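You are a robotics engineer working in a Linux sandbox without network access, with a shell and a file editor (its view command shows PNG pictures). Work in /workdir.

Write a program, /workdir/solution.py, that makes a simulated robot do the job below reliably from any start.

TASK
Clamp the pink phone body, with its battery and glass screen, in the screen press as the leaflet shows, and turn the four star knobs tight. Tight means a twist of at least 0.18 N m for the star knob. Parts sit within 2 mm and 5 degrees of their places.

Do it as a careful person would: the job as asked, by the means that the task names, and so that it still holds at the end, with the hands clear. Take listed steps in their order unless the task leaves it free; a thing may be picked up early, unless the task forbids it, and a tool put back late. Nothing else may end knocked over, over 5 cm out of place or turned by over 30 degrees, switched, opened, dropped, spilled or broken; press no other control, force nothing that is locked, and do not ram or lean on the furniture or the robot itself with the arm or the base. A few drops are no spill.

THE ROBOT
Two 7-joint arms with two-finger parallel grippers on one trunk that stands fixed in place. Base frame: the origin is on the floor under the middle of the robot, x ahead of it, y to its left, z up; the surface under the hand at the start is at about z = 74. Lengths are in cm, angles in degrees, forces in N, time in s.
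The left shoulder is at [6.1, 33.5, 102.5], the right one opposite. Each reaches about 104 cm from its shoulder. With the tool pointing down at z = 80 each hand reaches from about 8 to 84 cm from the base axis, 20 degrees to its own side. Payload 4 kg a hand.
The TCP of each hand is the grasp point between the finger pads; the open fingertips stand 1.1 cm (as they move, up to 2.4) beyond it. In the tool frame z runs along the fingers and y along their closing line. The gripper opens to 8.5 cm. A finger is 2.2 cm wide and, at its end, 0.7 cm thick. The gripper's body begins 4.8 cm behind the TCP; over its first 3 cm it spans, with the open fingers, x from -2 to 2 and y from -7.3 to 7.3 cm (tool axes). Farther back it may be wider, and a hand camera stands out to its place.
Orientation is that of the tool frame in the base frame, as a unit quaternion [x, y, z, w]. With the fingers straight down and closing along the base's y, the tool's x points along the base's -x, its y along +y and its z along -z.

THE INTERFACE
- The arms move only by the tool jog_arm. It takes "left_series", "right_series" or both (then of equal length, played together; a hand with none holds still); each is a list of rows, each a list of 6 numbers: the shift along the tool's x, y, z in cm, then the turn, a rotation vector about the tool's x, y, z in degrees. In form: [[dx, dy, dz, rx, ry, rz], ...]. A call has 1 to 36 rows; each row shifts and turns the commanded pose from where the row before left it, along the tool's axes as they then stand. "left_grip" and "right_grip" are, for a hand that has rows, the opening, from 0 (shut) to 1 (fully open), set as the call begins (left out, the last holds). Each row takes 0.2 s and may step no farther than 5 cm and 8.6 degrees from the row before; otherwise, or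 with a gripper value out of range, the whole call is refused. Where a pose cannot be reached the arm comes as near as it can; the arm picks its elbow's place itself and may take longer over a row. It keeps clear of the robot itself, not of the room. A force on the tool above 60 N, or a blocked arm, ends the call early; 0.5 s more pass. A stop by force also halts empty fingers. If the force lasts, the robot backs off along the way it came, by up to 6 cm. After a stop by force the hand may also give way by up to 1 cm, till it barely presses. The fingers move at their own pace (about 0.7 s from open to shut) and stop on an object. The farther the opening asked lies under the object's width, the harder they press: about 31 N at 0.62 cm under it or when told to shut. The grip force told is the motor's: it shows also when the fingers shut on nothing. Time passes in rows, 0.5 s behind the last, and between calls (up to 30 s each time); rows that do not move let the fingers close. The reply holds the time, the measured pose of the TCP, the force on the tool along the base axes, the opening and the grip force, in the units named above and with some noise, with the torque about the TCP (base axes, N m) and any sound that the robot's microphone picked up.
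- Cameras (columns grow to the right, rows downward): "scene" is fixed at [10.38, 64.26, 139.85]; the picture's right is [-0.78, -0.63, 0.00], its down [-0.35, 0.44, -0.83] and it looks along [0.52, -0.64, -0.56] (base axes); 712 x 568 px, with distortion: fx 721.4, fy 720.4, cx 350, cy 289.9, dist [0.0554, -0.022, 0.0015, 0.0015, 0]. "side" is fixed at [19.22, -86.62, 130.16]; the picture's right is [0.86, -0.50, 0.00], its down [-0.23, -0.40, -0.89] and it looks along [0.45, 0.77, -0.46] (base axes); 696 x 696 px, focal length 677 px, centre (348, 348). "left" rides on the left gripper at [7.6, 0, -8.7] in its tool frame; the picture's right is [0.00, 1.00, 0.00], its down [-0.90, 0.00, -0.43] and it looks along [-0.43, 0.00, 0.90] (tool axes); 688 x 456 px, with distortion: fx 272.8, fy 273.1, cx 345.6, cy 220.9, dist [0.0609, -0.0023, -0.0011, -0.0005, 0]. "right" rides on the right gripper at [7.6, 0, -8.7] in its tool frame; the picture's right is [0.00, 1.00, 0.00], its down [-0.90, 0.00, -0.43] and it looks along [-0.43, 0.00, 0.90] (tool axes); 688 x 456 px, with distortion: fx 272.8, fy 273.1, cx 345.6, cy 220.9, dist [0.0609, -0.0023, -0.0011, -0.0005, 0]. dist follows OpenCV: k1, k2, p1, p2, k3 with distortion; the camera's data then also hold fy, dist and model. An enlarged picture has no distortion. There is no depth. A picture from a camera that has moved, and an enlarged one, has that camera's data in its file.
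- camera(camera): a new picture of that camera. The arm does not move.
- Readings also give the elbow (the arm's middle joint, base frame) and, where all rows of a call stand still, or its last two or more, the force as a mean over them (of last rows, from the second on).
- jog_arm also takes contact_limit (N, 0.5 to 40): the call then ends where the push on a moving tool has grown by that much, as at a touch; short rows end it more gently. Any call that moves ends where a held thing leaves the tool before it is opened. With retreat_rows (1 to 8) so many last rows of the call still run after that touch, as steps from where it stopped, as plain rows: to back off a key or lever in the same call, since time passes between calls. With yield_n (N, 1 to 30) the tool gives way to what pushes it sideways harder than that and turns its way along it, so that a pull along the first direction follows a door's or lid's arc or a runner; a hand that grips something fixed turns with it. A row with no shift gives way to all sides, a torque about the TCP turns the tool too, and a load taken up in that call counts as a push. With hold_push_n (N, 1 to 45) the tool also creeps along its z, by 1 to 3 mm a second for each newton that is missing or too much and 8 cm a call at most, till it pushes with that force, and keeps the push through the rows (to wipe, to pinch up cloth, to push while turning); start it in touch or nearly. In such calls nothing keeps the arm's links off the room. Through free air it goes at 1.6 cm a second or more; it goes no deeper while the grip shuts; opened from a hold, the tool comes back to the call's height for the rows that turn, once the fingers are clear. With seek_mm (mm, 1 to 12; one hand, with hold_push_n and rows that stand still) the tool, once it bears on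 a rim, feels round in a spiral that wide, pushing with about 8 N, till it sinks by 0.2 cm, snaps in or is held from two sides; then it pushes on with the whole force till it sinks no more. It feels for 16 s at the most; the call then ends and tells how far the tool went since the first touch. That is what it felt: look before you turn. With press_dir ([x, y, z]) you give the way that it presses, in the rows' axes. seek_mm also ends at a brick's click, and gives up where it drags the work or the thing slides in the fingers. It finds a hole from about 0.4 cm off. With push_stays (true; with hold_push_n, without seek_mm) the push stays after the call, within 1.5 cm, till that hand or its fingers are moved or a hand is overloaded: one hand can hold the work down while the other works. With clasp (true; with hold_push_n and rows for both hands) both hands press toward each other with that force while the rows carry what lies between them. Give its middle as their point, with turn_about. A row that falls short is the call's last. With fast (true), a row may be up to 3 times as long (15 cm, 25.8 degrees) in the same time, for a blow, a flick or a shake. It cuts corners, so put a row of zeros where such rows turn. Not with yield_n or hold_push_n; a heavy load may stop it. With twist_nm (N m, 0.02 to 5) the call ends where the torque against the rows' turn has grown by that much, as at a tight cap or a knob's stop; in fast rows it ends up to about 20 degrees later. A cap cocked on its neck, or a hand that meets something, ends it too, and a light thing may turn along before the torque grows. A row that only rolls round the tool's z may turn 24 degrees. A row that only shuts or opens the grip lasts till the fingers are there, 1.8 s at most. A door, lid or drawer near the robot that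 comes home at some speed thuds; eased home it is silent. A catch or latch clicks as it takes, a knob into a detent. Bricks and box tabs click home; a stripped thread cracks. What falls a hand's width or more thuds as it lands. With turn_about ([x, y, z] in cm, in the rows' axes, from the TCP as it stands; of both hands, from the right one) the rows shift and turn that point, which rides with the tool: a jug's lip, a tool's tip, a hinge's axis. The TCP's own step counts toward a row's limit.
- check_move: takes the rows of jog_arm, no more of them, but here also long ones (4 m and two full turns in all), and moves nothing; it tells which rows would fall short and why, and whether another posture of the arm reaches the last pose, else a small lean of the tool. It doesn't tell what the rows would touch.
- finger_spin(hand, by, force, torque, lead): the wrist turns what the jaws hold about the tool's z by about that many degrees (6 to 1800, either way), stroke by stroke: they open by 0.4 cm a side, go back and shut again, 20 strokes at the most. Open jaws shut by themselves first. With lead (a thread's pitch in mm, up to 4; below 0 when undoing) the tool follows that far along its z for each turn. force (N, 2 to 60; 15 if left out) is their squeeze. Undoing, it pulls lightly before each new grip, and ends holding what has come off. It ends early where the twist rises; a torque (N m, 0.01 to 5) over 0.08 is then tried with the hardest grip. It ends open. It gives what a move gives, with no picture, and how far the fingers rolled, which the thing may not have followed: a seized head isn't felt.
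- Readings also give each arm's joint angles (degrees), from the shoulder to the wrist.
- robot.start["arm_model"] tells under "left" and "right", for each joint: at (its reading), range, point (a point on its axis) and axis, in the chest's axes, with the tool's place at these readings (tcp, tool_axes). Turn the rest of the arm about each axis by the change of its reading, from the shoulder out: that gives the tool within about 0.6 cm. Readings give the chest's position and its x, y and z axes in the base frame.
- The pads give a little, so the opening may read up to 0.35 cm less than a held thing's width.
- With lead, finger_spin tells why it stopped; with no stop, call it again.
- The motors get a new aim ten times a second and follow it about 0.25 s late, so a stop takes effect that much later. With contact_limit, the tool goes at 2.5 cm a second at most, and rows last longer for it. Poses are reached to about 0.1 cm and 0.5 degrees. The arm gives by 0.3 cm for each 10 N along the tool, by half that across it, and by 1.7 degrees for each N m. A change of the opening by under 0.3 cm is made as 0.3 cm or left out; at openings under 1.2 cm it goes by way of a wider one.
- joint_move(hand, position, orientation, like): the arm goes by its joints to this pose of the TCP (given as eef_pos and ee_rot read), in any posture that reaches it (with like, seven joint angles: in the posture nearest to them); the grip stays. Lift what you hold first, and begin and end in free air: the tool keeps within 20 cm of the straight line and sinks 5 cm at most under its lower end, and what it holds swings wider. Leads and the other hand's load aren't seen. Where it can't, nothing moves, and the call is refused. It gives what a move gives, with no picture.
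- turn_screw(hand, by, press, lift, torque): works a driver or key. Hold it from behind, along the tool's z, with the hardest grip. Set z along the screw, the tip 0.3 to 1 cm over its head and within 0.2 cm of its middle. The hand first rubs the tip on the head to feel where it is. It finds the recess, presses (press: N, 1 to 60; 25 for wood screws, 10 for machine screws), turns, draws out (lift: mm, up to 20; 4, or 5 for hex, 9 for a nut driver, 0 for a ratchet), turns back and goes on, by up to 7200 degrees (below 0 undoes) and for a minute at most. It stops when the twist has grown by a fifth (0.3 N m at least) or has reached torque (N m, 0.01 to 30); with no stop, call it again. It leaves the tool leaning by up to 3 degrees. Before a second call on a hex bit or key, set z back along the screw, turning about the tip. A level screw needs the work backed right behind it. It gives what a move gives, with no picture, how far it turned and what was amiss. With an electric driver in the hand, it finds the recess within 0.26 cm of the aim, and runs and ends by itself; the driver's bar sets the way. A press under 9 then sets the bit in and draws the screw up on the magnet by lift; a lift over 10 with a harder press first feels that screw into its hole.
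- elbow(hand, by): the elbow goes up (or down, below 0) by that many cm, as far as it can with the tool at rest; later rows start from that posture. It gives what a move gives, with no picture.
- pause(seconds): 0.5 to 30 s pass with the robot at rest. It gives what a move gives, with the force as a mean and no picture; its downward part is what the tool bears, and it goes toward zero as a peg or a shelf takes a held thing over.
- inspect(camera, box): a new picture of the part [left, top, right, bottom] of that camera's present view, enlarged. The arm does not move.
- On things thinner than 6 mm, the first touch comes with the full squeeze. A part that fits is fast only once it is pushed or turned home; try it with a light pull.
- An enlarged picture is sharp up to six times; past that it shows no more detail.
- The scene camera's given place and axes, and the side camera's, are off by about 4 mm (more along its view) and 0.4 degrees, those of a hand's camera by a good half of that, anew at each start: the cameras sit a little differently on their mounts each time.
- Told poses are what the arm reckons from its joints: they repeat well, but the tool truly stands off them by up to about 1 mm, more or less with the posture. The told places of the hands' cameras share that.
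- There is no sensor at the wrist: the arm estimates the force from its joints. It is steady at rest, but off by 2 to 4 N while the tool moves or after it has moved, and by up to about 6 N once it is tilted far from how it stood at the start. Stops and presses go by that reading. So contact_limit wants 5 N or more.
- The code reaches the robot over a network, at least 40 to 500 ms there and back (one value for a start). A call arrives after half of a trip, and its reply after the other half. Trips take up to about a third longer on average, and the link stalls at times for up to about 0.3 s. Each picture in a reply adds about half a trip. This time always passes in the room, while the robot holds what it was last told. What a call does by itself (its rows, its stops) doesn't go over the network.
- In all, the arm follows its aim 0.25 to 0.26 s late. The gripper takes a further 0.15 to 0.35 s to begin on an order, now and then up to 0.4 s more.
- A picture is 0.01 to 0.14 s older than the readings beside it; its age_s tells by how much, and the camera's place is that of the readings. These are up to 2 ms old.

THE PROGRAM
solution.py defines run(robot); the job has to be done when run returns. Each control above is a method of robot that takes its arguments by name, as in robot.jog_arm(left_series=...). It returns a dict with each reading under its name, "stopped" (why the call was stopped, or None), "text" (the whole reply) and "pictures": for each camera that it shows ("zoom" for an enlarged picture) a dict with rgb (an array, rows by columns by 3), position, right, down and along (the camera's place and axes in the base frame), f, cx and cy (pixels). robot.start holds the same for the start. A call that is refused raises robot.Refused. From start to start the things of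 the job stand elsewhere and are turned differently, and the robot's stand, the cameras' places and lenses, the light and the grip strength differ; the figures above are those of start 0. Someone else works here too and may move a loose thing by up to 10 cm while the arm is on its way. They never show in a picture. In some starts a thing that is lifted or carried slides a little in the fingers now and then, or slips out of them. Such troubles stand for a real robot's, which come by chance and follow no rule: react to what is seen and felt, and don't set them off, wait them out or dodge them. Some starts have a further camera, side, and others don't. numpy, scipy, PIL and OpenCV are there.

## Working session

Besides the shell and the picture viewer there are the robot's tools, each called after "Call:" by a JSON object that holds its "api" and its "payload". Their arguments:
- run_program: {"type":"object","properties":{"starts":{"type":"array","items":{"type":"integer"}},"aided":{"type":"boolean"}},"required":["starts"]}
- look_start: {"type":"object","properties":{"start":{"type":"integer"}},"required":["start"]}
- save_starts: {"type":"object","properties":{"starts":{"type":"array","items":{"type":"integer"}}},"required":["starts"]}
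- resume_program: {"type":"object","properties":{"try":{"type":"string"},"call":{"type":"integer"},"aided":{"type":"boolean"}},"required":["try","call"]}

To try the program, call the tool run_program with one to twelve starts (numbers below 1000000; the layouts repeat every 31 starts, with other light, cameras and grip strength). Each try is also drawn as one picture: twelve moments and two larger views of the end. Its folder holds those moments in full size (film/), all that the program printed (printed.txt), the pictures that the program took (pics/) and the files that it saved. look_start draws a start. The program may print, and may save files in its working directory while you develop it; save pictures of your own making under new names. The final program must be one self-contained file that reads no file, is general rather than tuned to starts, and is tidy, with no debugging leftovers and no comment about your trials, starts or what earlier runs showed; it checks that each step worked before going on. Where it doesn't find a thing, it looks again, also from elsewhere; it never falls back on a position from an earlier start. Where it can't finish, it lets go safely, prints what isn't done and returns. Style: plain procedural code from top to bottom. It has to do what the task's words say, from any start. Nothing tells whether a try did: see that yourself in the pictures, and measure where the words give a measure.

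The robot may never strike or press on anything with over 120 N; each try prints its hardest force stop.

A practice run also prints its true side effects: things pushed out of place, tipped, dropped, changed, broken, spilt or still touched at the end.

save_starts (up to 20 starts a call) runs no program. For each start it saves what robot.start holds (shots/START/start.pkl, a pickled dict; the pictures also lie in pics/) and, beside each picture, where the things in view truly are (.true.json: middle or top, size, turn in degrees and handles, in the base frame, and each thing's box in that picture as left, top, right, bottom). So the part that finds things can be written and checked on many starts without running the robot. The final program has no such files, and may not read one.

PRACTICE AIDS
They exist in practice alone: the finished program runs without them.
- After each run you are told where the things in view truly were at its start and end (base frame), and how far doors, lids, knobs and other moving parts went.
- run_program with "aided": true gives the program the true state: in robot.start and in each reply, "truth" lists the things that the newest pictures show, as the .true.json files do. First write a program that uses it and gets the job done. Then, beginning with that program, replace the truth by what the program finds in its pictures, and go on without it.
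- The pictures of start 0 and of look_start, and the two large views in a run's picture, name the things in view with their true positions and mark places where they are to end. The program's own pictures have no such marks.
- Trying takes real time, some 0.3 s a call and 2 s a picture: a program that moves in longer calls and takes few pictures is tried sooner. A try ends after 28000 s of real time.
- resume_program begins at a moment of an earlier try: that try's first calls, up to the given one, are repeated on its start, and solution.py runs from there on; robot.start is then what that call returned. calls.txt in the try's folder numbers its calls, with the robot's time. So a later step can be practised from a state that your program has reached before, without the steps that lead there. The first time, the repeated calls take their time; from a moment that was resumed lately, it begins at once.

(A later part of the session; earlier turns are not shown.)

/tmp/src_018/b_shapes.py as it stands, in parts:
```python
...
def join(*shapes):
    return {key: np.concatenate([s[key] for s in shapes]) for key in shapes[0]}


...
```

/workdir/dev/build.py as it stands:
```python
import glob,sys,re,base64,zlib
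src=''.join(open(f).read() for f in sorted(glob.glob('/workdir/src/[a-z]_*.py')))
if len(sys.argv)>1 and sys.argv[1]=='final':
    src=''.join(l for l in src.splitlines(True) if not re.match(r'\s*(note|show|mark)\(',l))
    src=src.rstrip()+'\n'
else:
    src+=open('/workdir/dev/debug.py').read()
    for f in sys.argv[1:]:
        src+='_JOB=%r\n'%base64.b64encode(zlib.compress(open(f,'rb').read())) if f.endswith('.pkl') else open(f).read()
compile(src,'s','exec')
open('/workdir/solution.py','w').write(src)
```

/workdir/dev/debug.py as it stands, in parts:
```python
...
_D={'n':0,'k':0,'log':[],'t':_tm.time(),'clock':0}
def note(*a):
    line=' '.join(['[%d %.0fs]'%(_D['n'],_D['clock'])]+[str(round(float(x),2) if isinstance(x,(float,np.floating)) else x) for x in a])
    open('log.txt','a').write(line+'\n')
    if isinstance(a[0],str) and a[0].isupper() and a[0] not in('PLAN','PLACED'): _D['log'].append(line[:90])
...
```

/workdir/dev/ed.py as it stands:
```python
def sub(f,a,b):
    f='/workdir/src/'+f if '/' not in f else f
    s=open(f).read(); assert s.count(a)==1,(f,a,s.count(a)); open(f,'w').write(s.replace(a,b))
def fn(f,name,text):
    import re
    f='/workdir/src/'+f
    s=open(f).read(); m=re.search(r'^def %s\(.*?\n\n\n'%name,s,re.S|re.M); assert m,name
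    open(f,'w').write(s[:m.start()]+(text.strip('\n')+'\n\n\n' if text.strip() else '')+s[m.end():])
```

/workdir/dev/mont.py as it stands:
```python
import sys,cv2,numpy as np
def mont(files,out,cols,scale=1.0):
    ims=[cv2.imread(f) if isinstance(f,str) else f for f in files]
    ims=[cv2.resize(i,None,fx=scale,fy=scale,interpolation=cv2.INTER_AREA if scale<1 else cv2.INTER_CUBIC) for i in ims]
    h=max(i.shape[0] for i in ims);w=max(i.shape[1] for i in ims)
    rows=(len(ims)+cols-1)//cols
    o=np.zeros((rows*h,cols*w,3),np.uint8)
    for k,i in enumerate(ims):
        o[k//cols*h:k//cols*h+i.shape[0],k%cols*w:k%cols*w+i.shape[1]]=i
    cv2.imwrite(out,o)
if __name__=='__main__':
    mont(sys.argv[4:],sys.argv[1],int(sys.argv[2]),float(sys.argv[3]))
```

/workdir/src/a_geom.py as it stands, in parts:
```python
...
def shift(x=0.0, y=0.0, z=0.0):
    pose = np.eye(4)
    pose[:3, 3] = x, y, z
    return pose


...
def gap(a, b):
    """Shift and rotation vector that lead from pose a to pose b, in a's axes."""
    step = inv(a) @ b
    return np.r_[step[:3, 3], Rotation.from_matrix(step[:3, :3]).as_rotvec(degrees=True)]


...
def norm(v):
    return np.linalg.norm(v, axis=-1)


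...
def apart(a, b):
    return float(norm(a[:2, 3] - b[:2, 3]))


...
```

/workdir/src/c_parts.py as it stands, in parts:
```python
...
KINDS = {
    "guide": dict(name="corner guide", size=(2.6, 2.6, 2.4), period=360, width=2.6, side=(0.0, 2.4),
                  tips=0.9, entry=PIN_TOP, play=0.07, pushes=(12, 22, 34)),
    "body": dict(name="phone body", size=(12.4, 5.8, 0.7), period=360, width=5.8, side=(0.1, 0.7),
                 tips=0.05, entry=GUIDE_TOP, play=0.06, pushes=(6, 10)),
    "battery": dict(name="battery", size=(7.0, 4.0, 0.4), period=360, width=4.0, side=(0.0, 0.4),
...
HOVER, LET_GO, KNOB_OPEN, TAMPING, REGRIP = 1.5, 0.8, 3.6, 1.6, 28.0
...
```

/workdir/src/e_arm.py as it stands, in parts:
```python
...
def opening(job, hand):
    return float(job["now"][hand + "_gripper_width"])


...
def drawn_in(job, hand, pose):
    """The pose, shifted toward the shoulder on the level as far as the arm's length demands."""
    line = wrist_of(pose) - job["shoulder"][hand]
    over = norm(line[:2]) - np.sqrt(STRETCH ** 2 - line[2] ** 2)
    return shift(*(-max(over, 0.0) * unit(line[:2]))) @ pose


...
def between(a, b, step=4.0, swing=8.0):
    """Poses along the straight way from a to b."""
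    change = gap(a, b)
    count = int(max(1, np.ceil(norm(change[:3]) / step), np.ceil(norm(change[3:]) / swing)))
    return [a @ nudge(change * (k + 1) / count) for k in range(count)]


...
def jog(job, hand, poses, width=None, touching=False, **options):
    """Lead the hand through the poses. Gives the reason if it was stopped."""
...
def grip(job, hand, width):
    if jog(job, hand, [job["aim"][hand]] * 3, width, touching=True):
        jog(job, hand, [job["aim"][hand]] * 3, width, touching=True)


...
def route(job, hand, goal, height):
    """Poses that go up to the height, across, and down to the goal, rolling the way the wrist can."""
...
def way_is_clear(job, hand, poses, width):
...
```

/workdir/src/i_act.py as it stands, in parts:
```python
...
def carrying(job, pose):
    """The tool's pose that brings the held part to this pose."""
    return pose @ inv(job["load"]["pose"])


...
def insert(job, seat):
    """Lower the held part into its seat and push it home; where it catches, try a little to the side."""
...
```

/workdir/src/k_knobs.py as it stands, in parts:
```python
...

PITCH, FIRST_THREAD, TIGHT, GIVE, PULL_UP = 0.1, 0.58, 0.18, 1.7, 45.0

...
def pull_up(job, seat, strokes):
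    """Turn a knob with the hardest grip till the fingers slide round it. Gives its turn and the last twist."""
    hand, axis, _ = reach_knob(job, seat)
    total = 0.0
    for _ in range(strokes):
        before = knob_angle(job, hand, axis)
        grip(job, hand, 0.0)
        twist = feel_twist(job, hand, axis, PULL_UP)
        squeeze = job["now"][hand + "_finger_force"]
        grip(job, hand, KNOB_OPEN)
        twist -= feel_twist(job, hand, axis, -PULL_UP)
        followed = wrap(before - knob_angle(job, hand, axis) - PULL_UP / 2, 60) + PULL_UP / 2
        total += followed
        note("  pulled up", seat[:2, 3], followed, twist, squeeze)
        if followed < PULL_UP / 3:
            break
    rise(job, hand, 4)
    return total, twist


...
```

View /workdir/view/a.png

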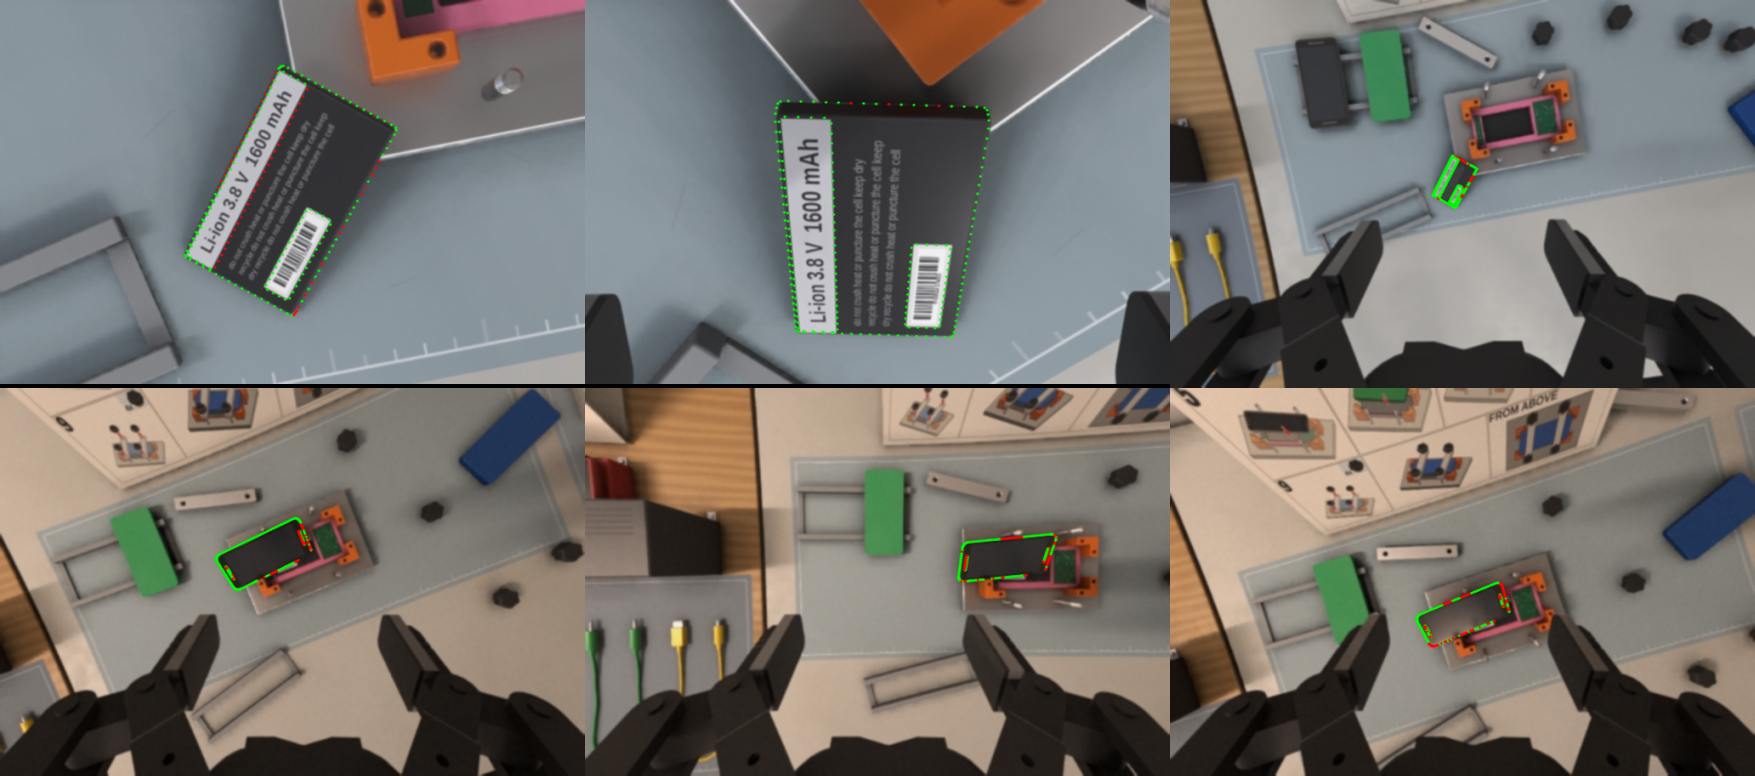

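```bash
cd /workdir && python - <<'E'
import sys
sys.path.insert(0,'dev')
from ed import *
sub('k_knobs.py','''        grip(job, hand, 0.0)
''','''        for under in (0.15, 0.47, 0.9):
            grip(job, hand, KINDS["knob"]["width"] - under)
            if job["now"][hand + "_finger_force"] > FIRM:
                break
''')
sub('k_knobs.py','PITCH, FIRST_THREAD, TIGHT, GIVE, PULL_UP = 0.1, 0.58, 0.18, 1.7, 45.0','PITCH, FIRST_THREAD, TIGHT, GIVE, PULL_UP, FIRM = 0.1, 0.58, 0.18, 1.7, 45.0, 25.0')
sub('k_knobs.py','with the hardest grip till','with a firm grip till')
E
cat > dev/xd.py <<'E'

_deliver=deliver;_dropped=set();_rng=[]
def deliver(job,choice):
    kind=job['load']['kind'];key=(kind,len(job['placed']));hand=choice['hand']
    if not _rng: _rng.append(np.random.default_rng(int(_tm.time()*1000)%100000))
    r=_rng[0]
    if 'seat' in choice and key not in _dropped:
        _dropped.add(key)
        if r.random()<{'guide':.5,'knob':.7}.get(kind,1):
            seat=choice['seat'];goal=drawn_in(job,hand,carrying(job,job['press'][hand]@seat@shift(z=KINDS[kind]['entry']-seat[2,3]+HOVER)))
            start=job['aim'][hand]
            for up in (0,2,4,7,11,16,22):
                poses=route(job,hand,goal,min(start[2,3],goal[2,3])+up)
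                fine=[p for a,b in zip([start]+poses,poses) for p in between(a,b,1.8)]
                if way_is_clear(job,hand,[p for p in fine if all(apart(p,q)>.5 or norm(gap(p,q)[3:])>5 for q in(start,goal))],opening(job,hand)): break
            d=r.uniform(2,16);k=next((i for i,p in enumerate(poses) if apart(p,goal)<d),0)
            jog(job,hand,poses[:max(k-1,1)])
            note('DROP',kind,round(d))
            try: jog(job,hand,poses[max(k-1,1):max(k-1,1)+2]+[poses[min(max(k-1,1)+1,len(poses)-1)]]*2,min(opening(job,hand)+1.2,8.5))
            except Slipped: pass
            raise Slipped
    return _deliver(job,choice)
def tighten(job): pass
def finish(): print(' '.join(l.split()[2][:4].lower()+(':'+l.split()[3][:3] if l.split()[2]=='DROP' else '') for l in _D['log'] if l.split()[2] not in('SLIPPED','UNSEATED'))[-500:],'cpu %.0f real %.0f'%(_tm.process_time(),_tm.time()-_D['t']))
E
python dev/build.py dev/xd.py
```

```text
(no output)
```

Call:
{"api": "run_program", "payload": {"starts": [7,8,1,9], "aided": true}}

```text
start 7: the program ran to its end; ended at 1763 s after 1053 calls; force stops 0; side effects: none; picture: runs/019_start7/film.png
truly, at the start (base frame, cm): corner guide middle [49.4, 6.7, 75.2], turned 17.0 degrees; corner guide middle [79.7, -23.4, 75.2], turned -118.0 degrees; corner guide middle [41.0, -2.6, 75.2], turned 8.0 degrees; corner guide middle [36.4, -10.3, 75.2], turned -135.0 degrees; pink phone body middle [49.8, 36.0, 75.3], turned 29.0 degrees; slim battery middle [54.3, 28.1, 75.2], turned 29.0 degrees; glass screen middle [69.3, 35.7, 75.1], turned 3.0 degrees; foam pad middle [69.9, 26.7, 75.3], turned 3.0 degrees; pressure plate middle [58.9, -7.5, 74.5], turned 162.0 degrees; cross bar middle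 [69.5, -15.6, 74.5], turned 85.0 degrees; cross bar middle [72.8, 4.5, 74.5], turned -2.0 degrees; star knob middle [43.4, 8.6, 75.0], turned 154.0 degrees; star knob middle [73.2, -9.2, 75.0], turned -84.0 degrees; star knob middle [61.9, -24.0, 75.0], turned -78.0 degrees; star knob middle [53.0, -19.1, 75.0], turned -125.0 degrees; parts rest middle [52.0, 32.0, 74.5], turned -61.0 degrees
truly, at the end (base frame, cm): corner guide middle [57.9, 4.0, 76.6], turned -180.0 degrees; corner guide middle [63.2, 4.0, 76.6], turned -90.0 degrees; corner guide middle [57.8, 15.9, 76.6], turned 89.0 degrees; corner guide middle [63.2, 16.0, 76.6], turned 0.0 degrees; pink phone body middle [60.5, 10.0, 75.9], turned -90.0 degrees; slim battery middle [60.6, 11.2, 76.1], turned -90.0 degrees; glass screen middle [60.5, 9.9, 76.4], turned -90.0 degrees; foam pad middle [60.5, 10.0, 76.8], turned -90.0 degrees; pressure plate middle [60.6, 9.9, 77.7], turned 90.0 degrees; cross bar middle [60.5, 13.6, 78.7], turned 90.0 degrees; cross bar middle [60.6, 6.4, 78.7], turned 90.0 degrees; star knob middle [65.3, 6.4, 80.7], turned -29.0 degrees; star knob middle [55.7, 13.6, 80.7], turned 160.0 degrees; star knob middle [47.9, 10.3, 75.0], turned 22.0 degrees; star knob middle [55.7, 6.4, 80.7], turned 96.0 degrees; purple cell middle [52.4, -44.5, 77.6], turned -90.0 degrees
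Not finished: the star knob could not be put in its place. Still to do: star knob, tightening the star knobs.
drop:gui bloc miss agai asid retr drop:gui asid drop:gui drop:bod asid drop:bat asid drop:gla asid drop:foa asid drop:pla asid drop:bar drop:bar asid drop:kno drop:kno nopl agai agai agai agai agai agai agai agai agai agai agai agai agai agai agai agai end cpu 286 real 2137

start 8: the program ran to its end; ended at 558 s after 337 calls; force stops 0; side effects: none; picture: runs/019_start8/film.png
truly, at the start (base frame, cm): corner guide middle [48.6, -2.2, 75.2], turned 162.0 degrees; corner guide middle [53.2, -40.6, 75.2], turned -118.0 degrees; corner guide middle [81.0, -36.5, 75.2], turned -17.0 degrees; corner guide middle [73.3, -44.7, 75.2], turned 115.0 degrees; pink phone body middle [49.0, 25.2, 75.3], turned 8.0 degrees; slim battery middle [50.2, 16.3, 75.2], turned 8.0 degrees; glass screen middle [68.5, 25.8, 75.1], turned -25.0 degrees; foam pad middle [64.7, 17.6, 75.3], turned -25.0 degrees; pressure plate middle [54.5, -29.4, 74.5], turned 124.0 degrees; cross bar middle [70.5, 0.2, 74.5], turned 2.0 degrees; cross bar middle [68.8, -23.7, 74.5], turned -103.0 degrees; star knob middle [74.3, -13.4, 75.0], turned 20.0 degrees; star knob middle [38.5, -18.8, 75.0], turned 5.0 degrees; star knob middle [44.3, -9.3, 75.0], turned -135.0 degrees; star knob middle [65.2, -29.7, 75.0], turned -132.0 degrees; parts rest middle [49.6, 20.8, 74.5], turned -82.0 degrees
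truly, at the end (base frame, cm): corner guide middle [57.9, -10.9, 76.6], turned -180.0 degrees; corner guide middle [63.2, 0.9, 76.6], turned 90.0 degrees; corner guide middle [57.9, 1.0, 76.6], turned 90.0 degrees; corner guide middle [71.3, -12.7, 75.3], turned 20.0 degrees; pink phone body middle [49.0, 25.2, 75.3], turned 8.0 degrees; slim battery middle [50.2, 16.3, 75.2], turned 8.0 degrees; glass screen middle [68.5, 25.8, 75.1], turned -25.0 degrees; foam pad middle [64.7, 17.6, 75.3], turned -25.0 degrees; pressure plate middle [54.5, -29.4, 74.5], turned 124.0 degrees; cross bar middle [70.5, 0.2, 74.5], turned 2.0 degrees; cross bar middle [68.8, -23.7, 74.5], turned -103.0 degrees; star knob middle [74.6, -13.3, 75.0], turned 22.0 degrees; star knob middle [38.5, -18.8, 75.0], turned 5.0 degrees; star knob middle [44.3, -9.3, 75.0], turned -135.0 degrees; star knob middle [65.2, -29.7, 75.0], turned -132.0 degrees; purple cell middle [52.4, -51.5, 77.6], turned -90.0 degrees
Not finished: the fingers cannot get at the corner guide. Still to do: corner guide, phone body, battery, glass screen, foam pad, pressure plate, cross bar, star knob, tightening the star knobs.
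drop:gui miss agai asid drop:gui retr nopl nopl nopl end cpu 99 real 674

start 1: the program ran to its end; ended at 1089 s after 753 calls; force stops 0; side effects: none; picture: runs/019_start1/film.png
truly, at the start (base frame, cm): corner guide middle [53.7, -10.8, 75.2], turned 179.0 degrees; corner guide middle [45.3, -12.1, 75.2], turned -110.0 degrees; corner guide middle [55.6, -16.6, 75.2], turned -104.0 degrees; corner guide middle [70.1, -28.5, 75.2], turned -87.0 degrees; pink phone body middle [50.8, 22.3, 75.3], turned 1.0 degrees; slim battery middle [51.0, 13.3, 75.2], turned 1.0 degrees; glass screen middle [71.1, 23.0, 75.1], turned 19.0 degrees; foam pad middle [74.1, 14.5, 75.3], turned 19.0 degrees; pressure plate middle [46.4, -39.2, 74.5], turned 137.0 degrees; cross bar middle [75.5, -20.4, 74.5], turned -100.0 degrees; cross bar middle [60.2, -24.6, 74.5], turned 44.0 degrees; star knob middle [68.0, -39.8, 75.0], turned 141.0 degrees; star knob middle [51.9, -0.2, 75.0], turned -50.0 degrees; star knob middle [83.2, -26.3, 75.0], turned -123.0 degrees; star knob middle [93.6, -32.6, 75.0], turned -26.0 degrees; parts rest middle [50.9, 17.8, 74.5], turned -89.0 degrees
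truly, at the end (base frame, cm): corner guide middle [62.9, -11.0, 76.6], turned -180.0 degrees; corner guide middle [62.8, 1.0, 76.6], turned 90.0 degrees; corner guide middle [68.2, 1.0, 76.6], turned 0.0 degrees; corner guide middle [68.2, -11.0, 76.6], turned -90.0 degrees; pink phone body middle [65.5, -5.1, 75.9], turned -90.0 degrees; slim battery middle [65.6, -3.9, 76.0], turned -90.0 degrees; glass screen middle [65.6, -5.1, 76.4], turned -90.0 degrees; foam pad middle [65.5, -5.0, 76.8], turned 91.0 degrees; pressure plate middle [65.6, -4.9, 77.7], turned -90.0 degrees; cross bar middle [65.6, -8.6, 78.7], turned -90.0 degrees; cross bar middle [49.0, -11.7, 74.9], turned -130.0 degrees; star knob middle [68.0, -39.8, 75.0], turned 141.0 degrees; star knob middle [51.7, 0.0, 75.0], turned -53.0 degrees; star knob middle [83.2, -26.3, 75.0], turned -123.0 degrees; star knob middle [93.6, -32.6, 75.0], turned -26.0 degrees; yellow lead middle [45.8, 44.0, 74.2]
Not finished: the fingers cannot get at the cross bar. Still to do: cross bar, star knob, tightening the star knobs.
drop:gui drop:bod asid drop:bat agai asid drop:foa asid drop:pla asid drop:bar drop:bar asid nopl nopl nopl end cpu 171 real 1365

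start 9: the program ran to its end; ended at 2371 s after 1189 calls; force stops 0; side effects: none; picture: runs/019_start9/film.png
truly, at the start (base frame, cm): corner guide middle [48.1, 19.2, 75.2], turned -133.0 degrees; corner guide middle [56.9, -4.0, 75.2], turned 83.0 degrees; corner guide middle [44.4, -5.2, 75.2], turned -137.0 degrees; corner guide middle [72.8, 5.1, 75.2], turned 152.0 degrees; pink phone body middle [49.8, 40.6, 75.3], turned 17.0 degrees; slim battery middle [52.4, 31.9, 75.2], turned 17.0 degrees; glass screen middle [69.9, 37.5, 75.1], turned -21.0 degrees; foam pad middle [66.7, 29.1, 75.3], turned -21.0 degrees; pressure plate middle [54.0, -16.0, 74.5], turned 18.0 degrees; cross bar middle [42.0, 4.8, 74.5], turned 45.0 degrees; cross bar middle [66.8, -8.2, 74.5], turned 86.0 degrees; star knob middle [57.5, -25.7, 75.0], turned 117.0 degrees; star knob middle [66.2, -29.6, 75.0], turned 170.0 degrees; star knob middle [67.7, -21.5, 75.0], turned -105.0 degrees; star knob middle [75.4, -21.1, 75.0], turned -89.0 degrees; parts rest middle [51.1, 36.3, 74.5], turned -73.0 degrees
truly, at the end (base frame, cm): corner guide middle [57.9, 4.0, 76.6], turned 180.0 degrees; corner guide middle [63.2, 15.9, 76.6], turned 0.0 degrees; corner guide middle [63.2, 4.0, 76.6], turned -90.0 degrees; corner guide middle [57.8, 16.0, 76.6], turned 91.0 degrees; pink phone body middle [60.6, 9.9, 75.9], turned -90.0 degrees; slim battery middle [60.6, 11.1, 76.0], turned -90.0 degrees; glass screen middle [60.6, 10.0, 76.4], turned -90.0 degrees; foam pad middle [60.6, 10.0, 76.8], turned -90.0 degrees; pressure plate middle [60.6, 10.0, 77.7], turned 90.0 degrees; cross bar middle [60.6, 13.5, 78.7], turned -90.0 degrees; cross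 bar middle [60.5, 6.4, 78.7], turned 90.0 degrees; star knob middle [65.3, 6.4, 80.7], turned -30.0 degrees; star knob middle [65.3, 13.6, 80.7], turned 98.0 degrees; star knob middle [55.7, 13.6, 80.7], turned 160.0 degrees; star knob middle [55.7, 6.4, 80.7], turned -85.0 degrees; purple cell middle [52.4, -44.5, 77.6], turned -90.0 degrees
Done: the phone is clamped and the four star knobs are tight.
drop:gui asid retr retr retr retr retr drop:gui drop:gui asid drop:bod asid drop:bat agai asid drop:gla asid drop:foa asid drop:pla asid agai asid drop:bar agai drop:bar drop:kno asid drop:kno agai agai agai agai agai asid agai nopl asid end cpu 251 real 2585
```

```bash
cd /workdir; for s in 7 8 1; do echo == $s; N=$(grep "DROP" runs/019_start$s/log.txt | tail -1 | sed 's/\[\([0-9]*\).*/\1/'); dev/lg 019_start$s $N $((N+45)) 140 | grep -v "press \|hover" | head -16; done; python dev/mont.py view/a.png 3 0.85 $(ls runs/019_start8/dbg_*placed_guide.jpg) $(ls runs/019_start8/dbg_*askew_guide.jpg | head -2) $(ls runs/019_start8/dbg_*fallen0_guide.jpg | tail -1)
```

```text
== 7
[812] DROP knob 3
[813] <jog_arm> heard: thud
[813] SLIPPED knob [56.21 11.47 85.93]
[815] UNSEATED knob
[822] fallen knob [48.13 10.26 73.3] 8 -127 0.54 0.39 57.05 0.86
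[822] fallen knob [47.43 9.75 73.59] 34 170 0.52 0.39 55.81 0.88
[822] fallen knob [48.57 10.37 73.69] 27 -73 0.47 0.46 57.9 0.9
[822] fallen knob [47.86 10.91 73.66] 31 -12 0.49 0.42 59.16 0.81
[822] fallen knob [48.33 10.32 73.45] 16 -69 0.49 0.41 59.06 0.9
[822] fallen knob [47.49 9.72 73.58] 33 170 0.5 0.39 57.3 0.87
[822] fallen knob [47.99 10.47 73.31] 9 -8 0.52 0.36 59.12 0.88
[822] fallen knob [48.38 10.88 73.66] 34 -12 0.45 0.45 60.42 0.86
[822] fallen knob [48.47 10.4 73.58] 23 -10 0.45 0.43 56.96 0.91
[822] fallen knob [48.42 10.84 73.6] 34 -16 0.46 0.42 59.05 0.86
[822] fallen knob [47.13 9.74 73.64] 45 -17 0.48 0.38 57.55 0.83
[822] fallen knob [47.15 9.73 73.67] 46 -17 0.48 0.38 57.86 0.83
== 8
[177] DROP guide 9
[178] SLIPPED guide [65.77 -20.05 80.71]
[180] UNSEATED guide
[186] fallen guide [70.86 -11.51 75.37] 90 -160 0.69 0.6 48.64 1.0
[186] PLAN guide right [-0.05 0 -3.48 15.69 0 -179.32] 4.0 [81.03 -36.49 74.01] 0 ['seat']
[188] sight guide [81. -36.56 74.01] [-0.01 -0.07 0 0 0 0.27] 0.93 0.93 20.06 1.0
[194] gripped 2.6 31.9 [-0.02 -0.04 0.11 -0.12 0 -0.02]
[196] held guide [0.01 0.02 -0.01 -0.06 0.13 0.2] 0.93 0.88 1.0 2.6
[198] held guide [0 0 -0.01 -0.01 0.08 0.08] 0.95 0.95 1.0 2.6
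[204] entered [0.01 -0.05 0.82 0.01 -0.11 0.04] 0.9 [-1.7 -2.9 8.1]
[205] held guide [0 0 -0.01 0 0.07 0.09] 0.95 0.94 1.0 2.6
[205] RETRY guide
[208] held guide [0 0 -0.01 0.02 0.08 0.01] 0.95 0.94 1.0 2.6
[214] entered [-0.04 -0.02 0.43 -0.01 0.31 0.05] 0.9 [1.6 0.3 0.1]
[215] held guide [0 0 0 -0.01 -0.02 0.07] 0.95 0.94 1.0 2.6
[216] <jog_arm> stopped in row 9 force
== 1
[616] DROP bar 14
[617] SLIPPED bar [62.48 -14.62 83.2]
[619] UNSEATED bar
[625] fallen bar [61.37 -18.18 74.96] 92 -25 0.67 0.62 104.23 1.0
[625] PLAN bar right [0 1.77 -0.57 0 124.74 -129.77] 2.47 [61.79 -17.27 74.92] 88 []
[627] askew bar [0.02 -0.01 0.05 -0.21 0.09 0.17] 0.96
[633] gripped 1.0 15.9 [-0.01 0.06 0.01 0.01 0.09 -0.1]
[635] held bar [-0.01 -0.01 0.09 0.49 0.25 0.06] 0.95 0.86 1.0 1.0
[635] ASIDE bar [49.78 -10.68 74.71] 50 1.0
[637] held bar [0.08 -0.01 -0.01 0.2 -0.05 0.14] 0.89 0.88 0.88 1.0
[647] fallen bar [48.78 -11.95 74.83] 84 -40 0.71 0.19 101.37 1.0
[647] fallen bar [48.77 -11.96 74.84] 84 140 0.71 0.19 104.48 1.0
[647] fallen bar [48.74 -11.97 75.08] 84 -40 0.6 0.17 104.48 1.0
[647] fallen bar [48.66 -11.98 75.57] 83 139 0.59 0.2 104.48 1.0
[647] fallen bar [48.73 -11.96 75.02] 84 140 0.58 0.14 104.94 1.0
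[647] fallen bar [48.7 -12.01 75.51] 83 -41 0.57 0.12 103.49 1.0
```

View /workdir/view/a.png

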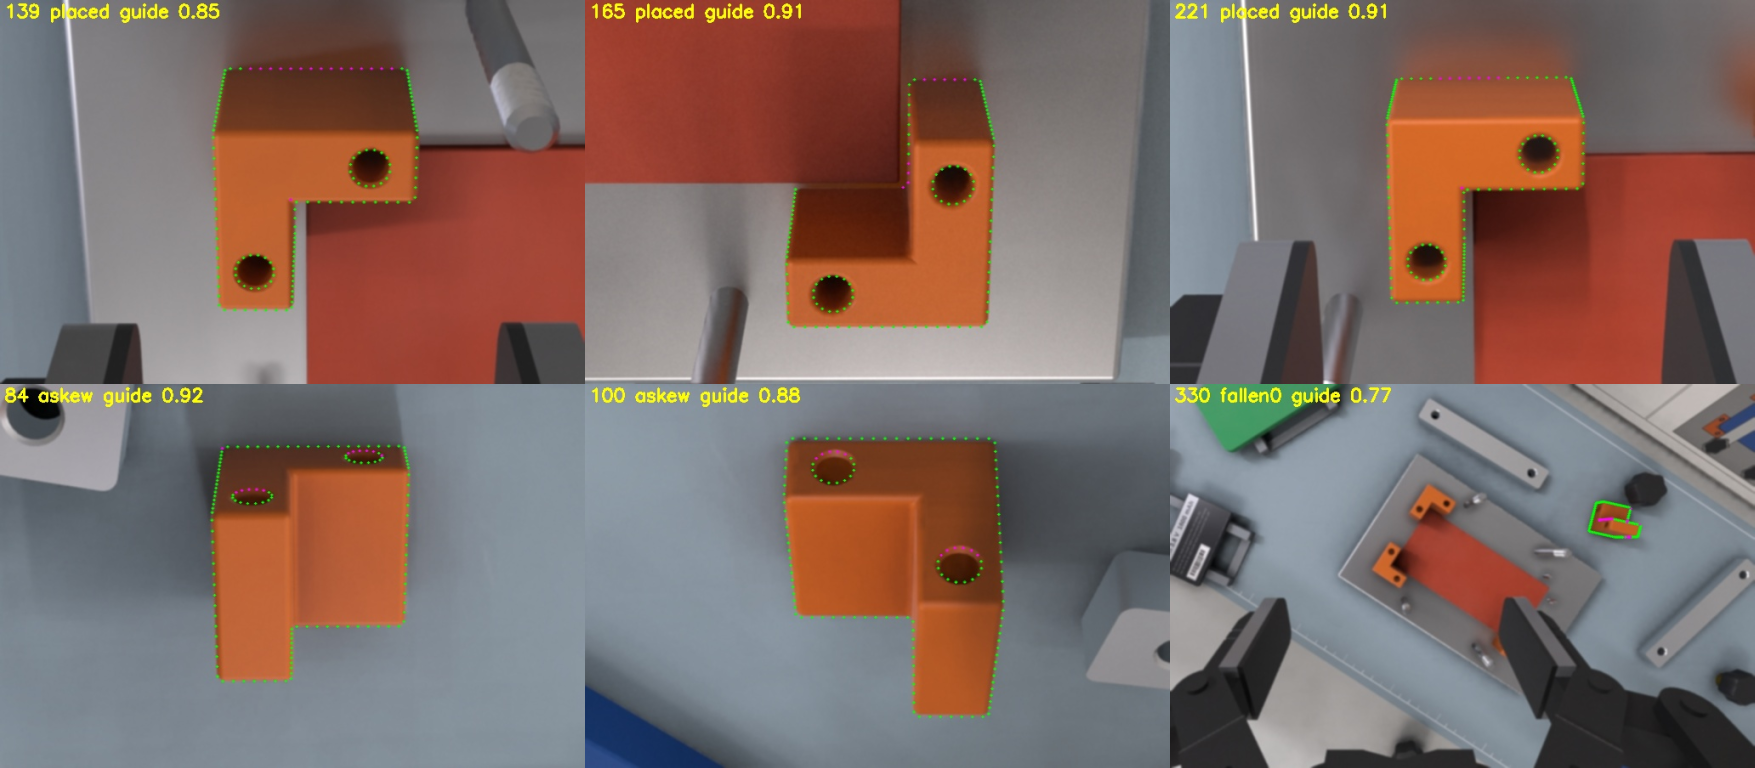

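```bash
cd /workdir && cat > dev/lf <<'E'
#!/bin/bash
# lf run from to : log with only first/last 'fallen' line per call, no press/hover
/workdir/dev/lg $1 $2 $3 ${4:-120} | grep -v "press \|hover\|UNSEAT\|thud" | awk '{ if($2=="fallen"){ if($1!=p){if(l!="")print l; print; l=""} else l=$0; p=$1} else {if(l!="")print l; l=""; print} }'
E
chmod +x dev/lf; dev/lf 019_start7 823 885 | head -14; echo; dev/lf 019_start8 74 112 | head -14; echo; N=$(grep "DROP" runs/019_start7/log.txt | head -1 | sed 's/\[\([0-9]*\).*/\1/'); dev/lf 019_start7 $N $((N+38)) | head -14; echo;  N=$(grep "DROP" runs/019_start9/log.txt | tail -1 | sed 's/\[\([0-9]*\).*/\1/'); dev/lf 019_start9 $N $((N+200)) | grep -v AGAIN | head -44;  python dev/mont.py view/a.png 4 0.65 $(ls runs/019_start7/dbg_*sight_knob.jpg | tail -2) $(ls runs/019_start9/dbg_*askew_knob.jpg | tail -3) $(ls runs/019_start9/dbg_1*sight_knob.jpg | head -2) $(ls runs/019_start1/dbg_*_bar.jpg | tail -1)
```

```text
[825] sight knob [67.73 4.86 73.93] [-0.04 -0.06 0 0 0 2.19] 0.63 0.62 7.68 1.0
[825] PLAN knob right [0 0 -2.97 0 0 -120.] 4.2 [73.13 -9.43 73.93] 0 ['seat']
[828] sight knob [73.2 -9.3 73.94] [0.15 -0.01 0 0 0 0.18] 0.92 0.87 22.76 1.0
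[834] gripped 2.79 32.9 [0 -0.03 0.03 0.23 -0.1 0.12]
[836] held knob [0.02 0.03 0.02 -0.18 -0.09 0.03] 0.93 0.88 1.0 2.79
[838] held knob [0.01 -0.01 0.01 -0.12 -0.1 -0.05] 0.89 0.84 1.0 2.79
[847] pulled [0.03 -0.02 0.42] 0.0 [1.7 1.6 -4.7]
[852] PLACED knob [-0.01 -0.09 0.53 0.03 -0.43 -6.34] 0.94 0.94 1.0
[852] NOPLAN knob
[859] fallen knob [65.59 5.75 79.82] 29 119 0.5 0.35 50.61 1.0
[859] fallen knob [65.63 5.73 79.86] 31 120 0.48 0.33 52.04 1.0
[864] sight knob [47.86 10.44 73.93] [0.03 0.04 0 0 0 60.81] 0.6 0.49 21.71 0.94
[864] PLAN knob left [0 0 -2.97 0 0 -60.] 4.2 [47.86 10.44 73.93] 0 ['seat']
[866] sight knob [48.3 10.2 73.93] [-0.4 -0.31 0 0 0 -0.57] 0.61 0.54 22.83 0.78

[74] SLIPPED guide [62.26 -14.35 80.9]
[82] fallen guide [60.55 -19.32 75.28] 90 -176 0.76 0.72 40.95 1.0
[82] PLAN guide right [2.13 0 -1.2 127.28 0 -127.28] 4.0 [60.55 -19.32 75.28] 90 []
[84] askew guide [0.01 -0.01 -0.01 -0.19 -0.03 0.09] 0.92
[90] gripped 1.68 0.0 [0.01 -0.01 -0.05 -0.28 0 0.18]
[91] MISSED guide
[92] AGAIN guide
[98] fallen guide [59.97 -21.64 75.35] 90 -3 0.64 0.43 53.49 1.0
[98] PLAN guide right [0 -1.38 -2.42 -42.12 42.12 82.67] 4.0 [59.97 -21.64 75.35] 90 []
[100] askew guide [-0.05 0 -0.03 0.23 -0.04 -0.4] 0.88
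[106] gripped 2.6 31.6 [-0.01 0.04 -0.06 0.2 -0.03 0.05]
[108] held guide [0 -0.01 -0.02 0.19 -0.02 -0.3] 0.92 0.9 0.99 2.6
[108] ASIDE guide [48.54 -15.1 74.12] 4 0.0
[110] held guide [0 0.01 -0.02 0.03 0.02 -0.17] 0.93 0.9 0.93 2.6

[75] DROP guide 9
[76] SLIPPED guide [57.49 0.76 80.66]
[84] fallen guide [58.81 -1.58 75.37] 90 169 0.7 0.69 54.32 1.0
[84] PLAN guide left [1.81 0 -2.42 90 0 -155.88] 4.0 [58.35 -3.94 75.37] 90 []
[86] askew guide [0.07 0 0 -0.27 -0.14 0.56] 0.91
[90] <jog_arm> stopped in row 7 force
[90] BLOCKED [-0.96 0.1 -1.63 -0.05 -0.15 0.37] [-0.7 0.9 1.9]
[90] MISSED guide
[91] AGAIN guide
[98] fallen guide [62.22 -3.22 75.23] 90 150 0.67 0.65 48.78 1.0
[98] PLAN guide right [1.35 0 -1.73 105.8 0 -145.62] 4.0 [62.22 -3.22 75.23] 90 []
[100] askew guide [0.02 0.02 0 0.05 -0.07 -0.73] 0.92
[106] gripped 2.58 27.7 [0 0.05 -0.01 -0.03 0.16 -0.05]
[108] held guide [0.01 -0.05 -0.01 -0.07 -0.22 0.25] 0.93 0.88 1.0 2.58

[1026] DROP knob 14
[1027] SLIPPED knob [64.69 -0.62 85.91]
[1036] fallen knob [64.82 5.81 82.32] 147 -3 0.51 0.48 54.04 1.0
[1036] fallen knob [56.41 6.37 82.24] 149 -171 0.45 0.4 52.09 1.0
[1039] sight knob [67.33 -14.03 73.95] [0.03 0.06 0 0 0 1.46] 0.59 0.45 21.69 0.94
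[1039] PLAN knob left [0.29 0.5 -3.13 20.91 12.07 -118.57] 4.2 [67.33 -14.03 73.95] 0 ['seat']
[1042] sight knob [67.61 -14.34 73.98] [-0.04 -0.41 0.03 0 0 -0.52] 0.53 0.48 18.69 0.99
[1049] fallen knob [66.7 -14.52 76.1] 146 -129 0.46 0.47 57.76 0.79
[1049] fallen knob [66.72 -14.5 76.12] 147 107 0.45 0.4 56.7 0.81
[1052] sight knob [67.44 -14.27 73.94] [0.03 0.01 0 0 0 -0.6] 0.66 0.32 22.09 1.0
[1052] PLAN knob left [0.29 0.5 -3.13 20.91 12.07 -118.57] 4.2 [67.44 -14.27 73.94] 0 ['seat']
[1055] sight knob [67.61 -14.4 73.98] [0.03 -0.22 0.03 0 0 0.31] 0.49 0.41 18.69 0.99
[1062] fallen knob [67.56 -14.84 76.09] 155 108 0.55 0.53 53.88 0.75
[1062] fallen knob [68.08 -14.28 76.14] 152 -18 0.45 0.42 55.95 0.77
[1065] sight knob [67.43 -14.28 73.94] [0.04 0.02 0 0 0 -0.94] 0.67 0.33 22.09 1.0
[1065] PLAN knob left [0.29 0.5 -3.13 20.91 12.07 -118.57] 4.2 [67.43 -14.28 73.94] 0 ['seat']
[1068] sight knob [67.54 -14.38 73.98] [0 -0.15 0.03 0 0 0.15] 0.49 0.35 18.69 0.99
[1075] fallen knob [67.63 -13.72 76.04] 155 43 0.5 0.5 55.07 0.75
[1075] fallen knob [68.19 -14.22 75.97] 148 164 0.46 0.37 55.41 0.8
[1078] sight knob [67.44 -14.28 73.94] [0.03 0.01 0 0 0 -0.1] 0.67 0.32 22.09 1.0
[1078] PLAN knob left [0.29 0.5 -3.13 20.91 12.07 -118.57] 4.2 [67.44 -14.28 73.94] 0 ['seat']
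[1081] sight knob [67.54 -14.39 73.98] [-0.01 -0.15 0.03 0 0 0.1] 0.49 0.41 18.69 0.99
[1088] fallen knob [66.73 -14.31 75.94] 148 -75 0.5 0.48 56.64 0.83
[1088] fallen knob [68.06 -14.26 76.11] 153 50 0.45 0.4 55.97 0.77
[1091] sight knob [67.42 -14.27 73.94] [0.03 0.01 0 0 0 -0.47] 0.66 0.3 22.09 1.0
[1091] PLAN knob left [0.29 0.5 -3.13 20.91 12.07 -118.57] 4.2 [67.42 -14.27 73.94] 0 ['seat']
[1094] sight knob [67.55 -14.38 73.98] [0.01 -0.16 0.03 0 0 -0.34] 0.5 0.48 18.69 0.99
[1101] fallen knob [67.59 -14.52 76.23] 167 106 0.62 0.57 53.67 0.62
[1101] PLAN knob right [-1.84 -0.65 0.02 -21.46 124.54 10.94] 4.2 [67.59 -14.52 76.23] 167 []
[1103] askew knob [0.12 -0.06 0.13 0.09 0.08 -0.1] 0.44
[1109] gripped 2.73 34.2 [-0.01 0.03 -0.05 -0.03 0.09 -0.32]
[1111] held knob [-0.01 0.01 0.06 0.06 -0.13 -0.04] 0.54 0.54 0.62 2.73
[1111] ASIDE knob [48.97 3.19 75.05] 76 0.0
[1113] held knob [0.1 -0.04 0.08 -4.46 -9.78 -0.41] 0.91 0.9 0.66 2.73
[1115] <jog_arm> stopped in row 9 force
[1124] fallen knob [47.4 5.97 75.22] 86 44 0.46 0.43 49.78 0.85
[1124] fallen knob [47.41 5.98 75.18] 85 -134 0.46 0.39 48.91 0.85
[1127] sight knob [69.48 6.78 73.98] [0.03 0 0 0 0 58.87] 0.6 0.53 8.43 1.0
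[1127] PLAN knob left [0 0 -2.97 0 0 -120.] 4.2 [69.48 6.78 73.98] 0 ['seat']
[1129] sight knob [68.61 5.82 73.98] [-1.27 0.26 0 0 0 4.23] 0.08 0.09 21.21 0.61
[1138] sight knob [53.44 6.44 73.98] [0.09 -0.05 0 0 0 6.47] 0.71 0.63 8.36 1.0
[1138] NOPLAN knob
[1144] fallen knob [48.85 3.55 75.41] 90 -148 0.68 0.6 53.91 0.73
[1144] PLAN knob right [-1. 0.79 -2.55 16.03 46.16 -35.99] 4.2 [48.85 3.55 75.41] 90 []
```

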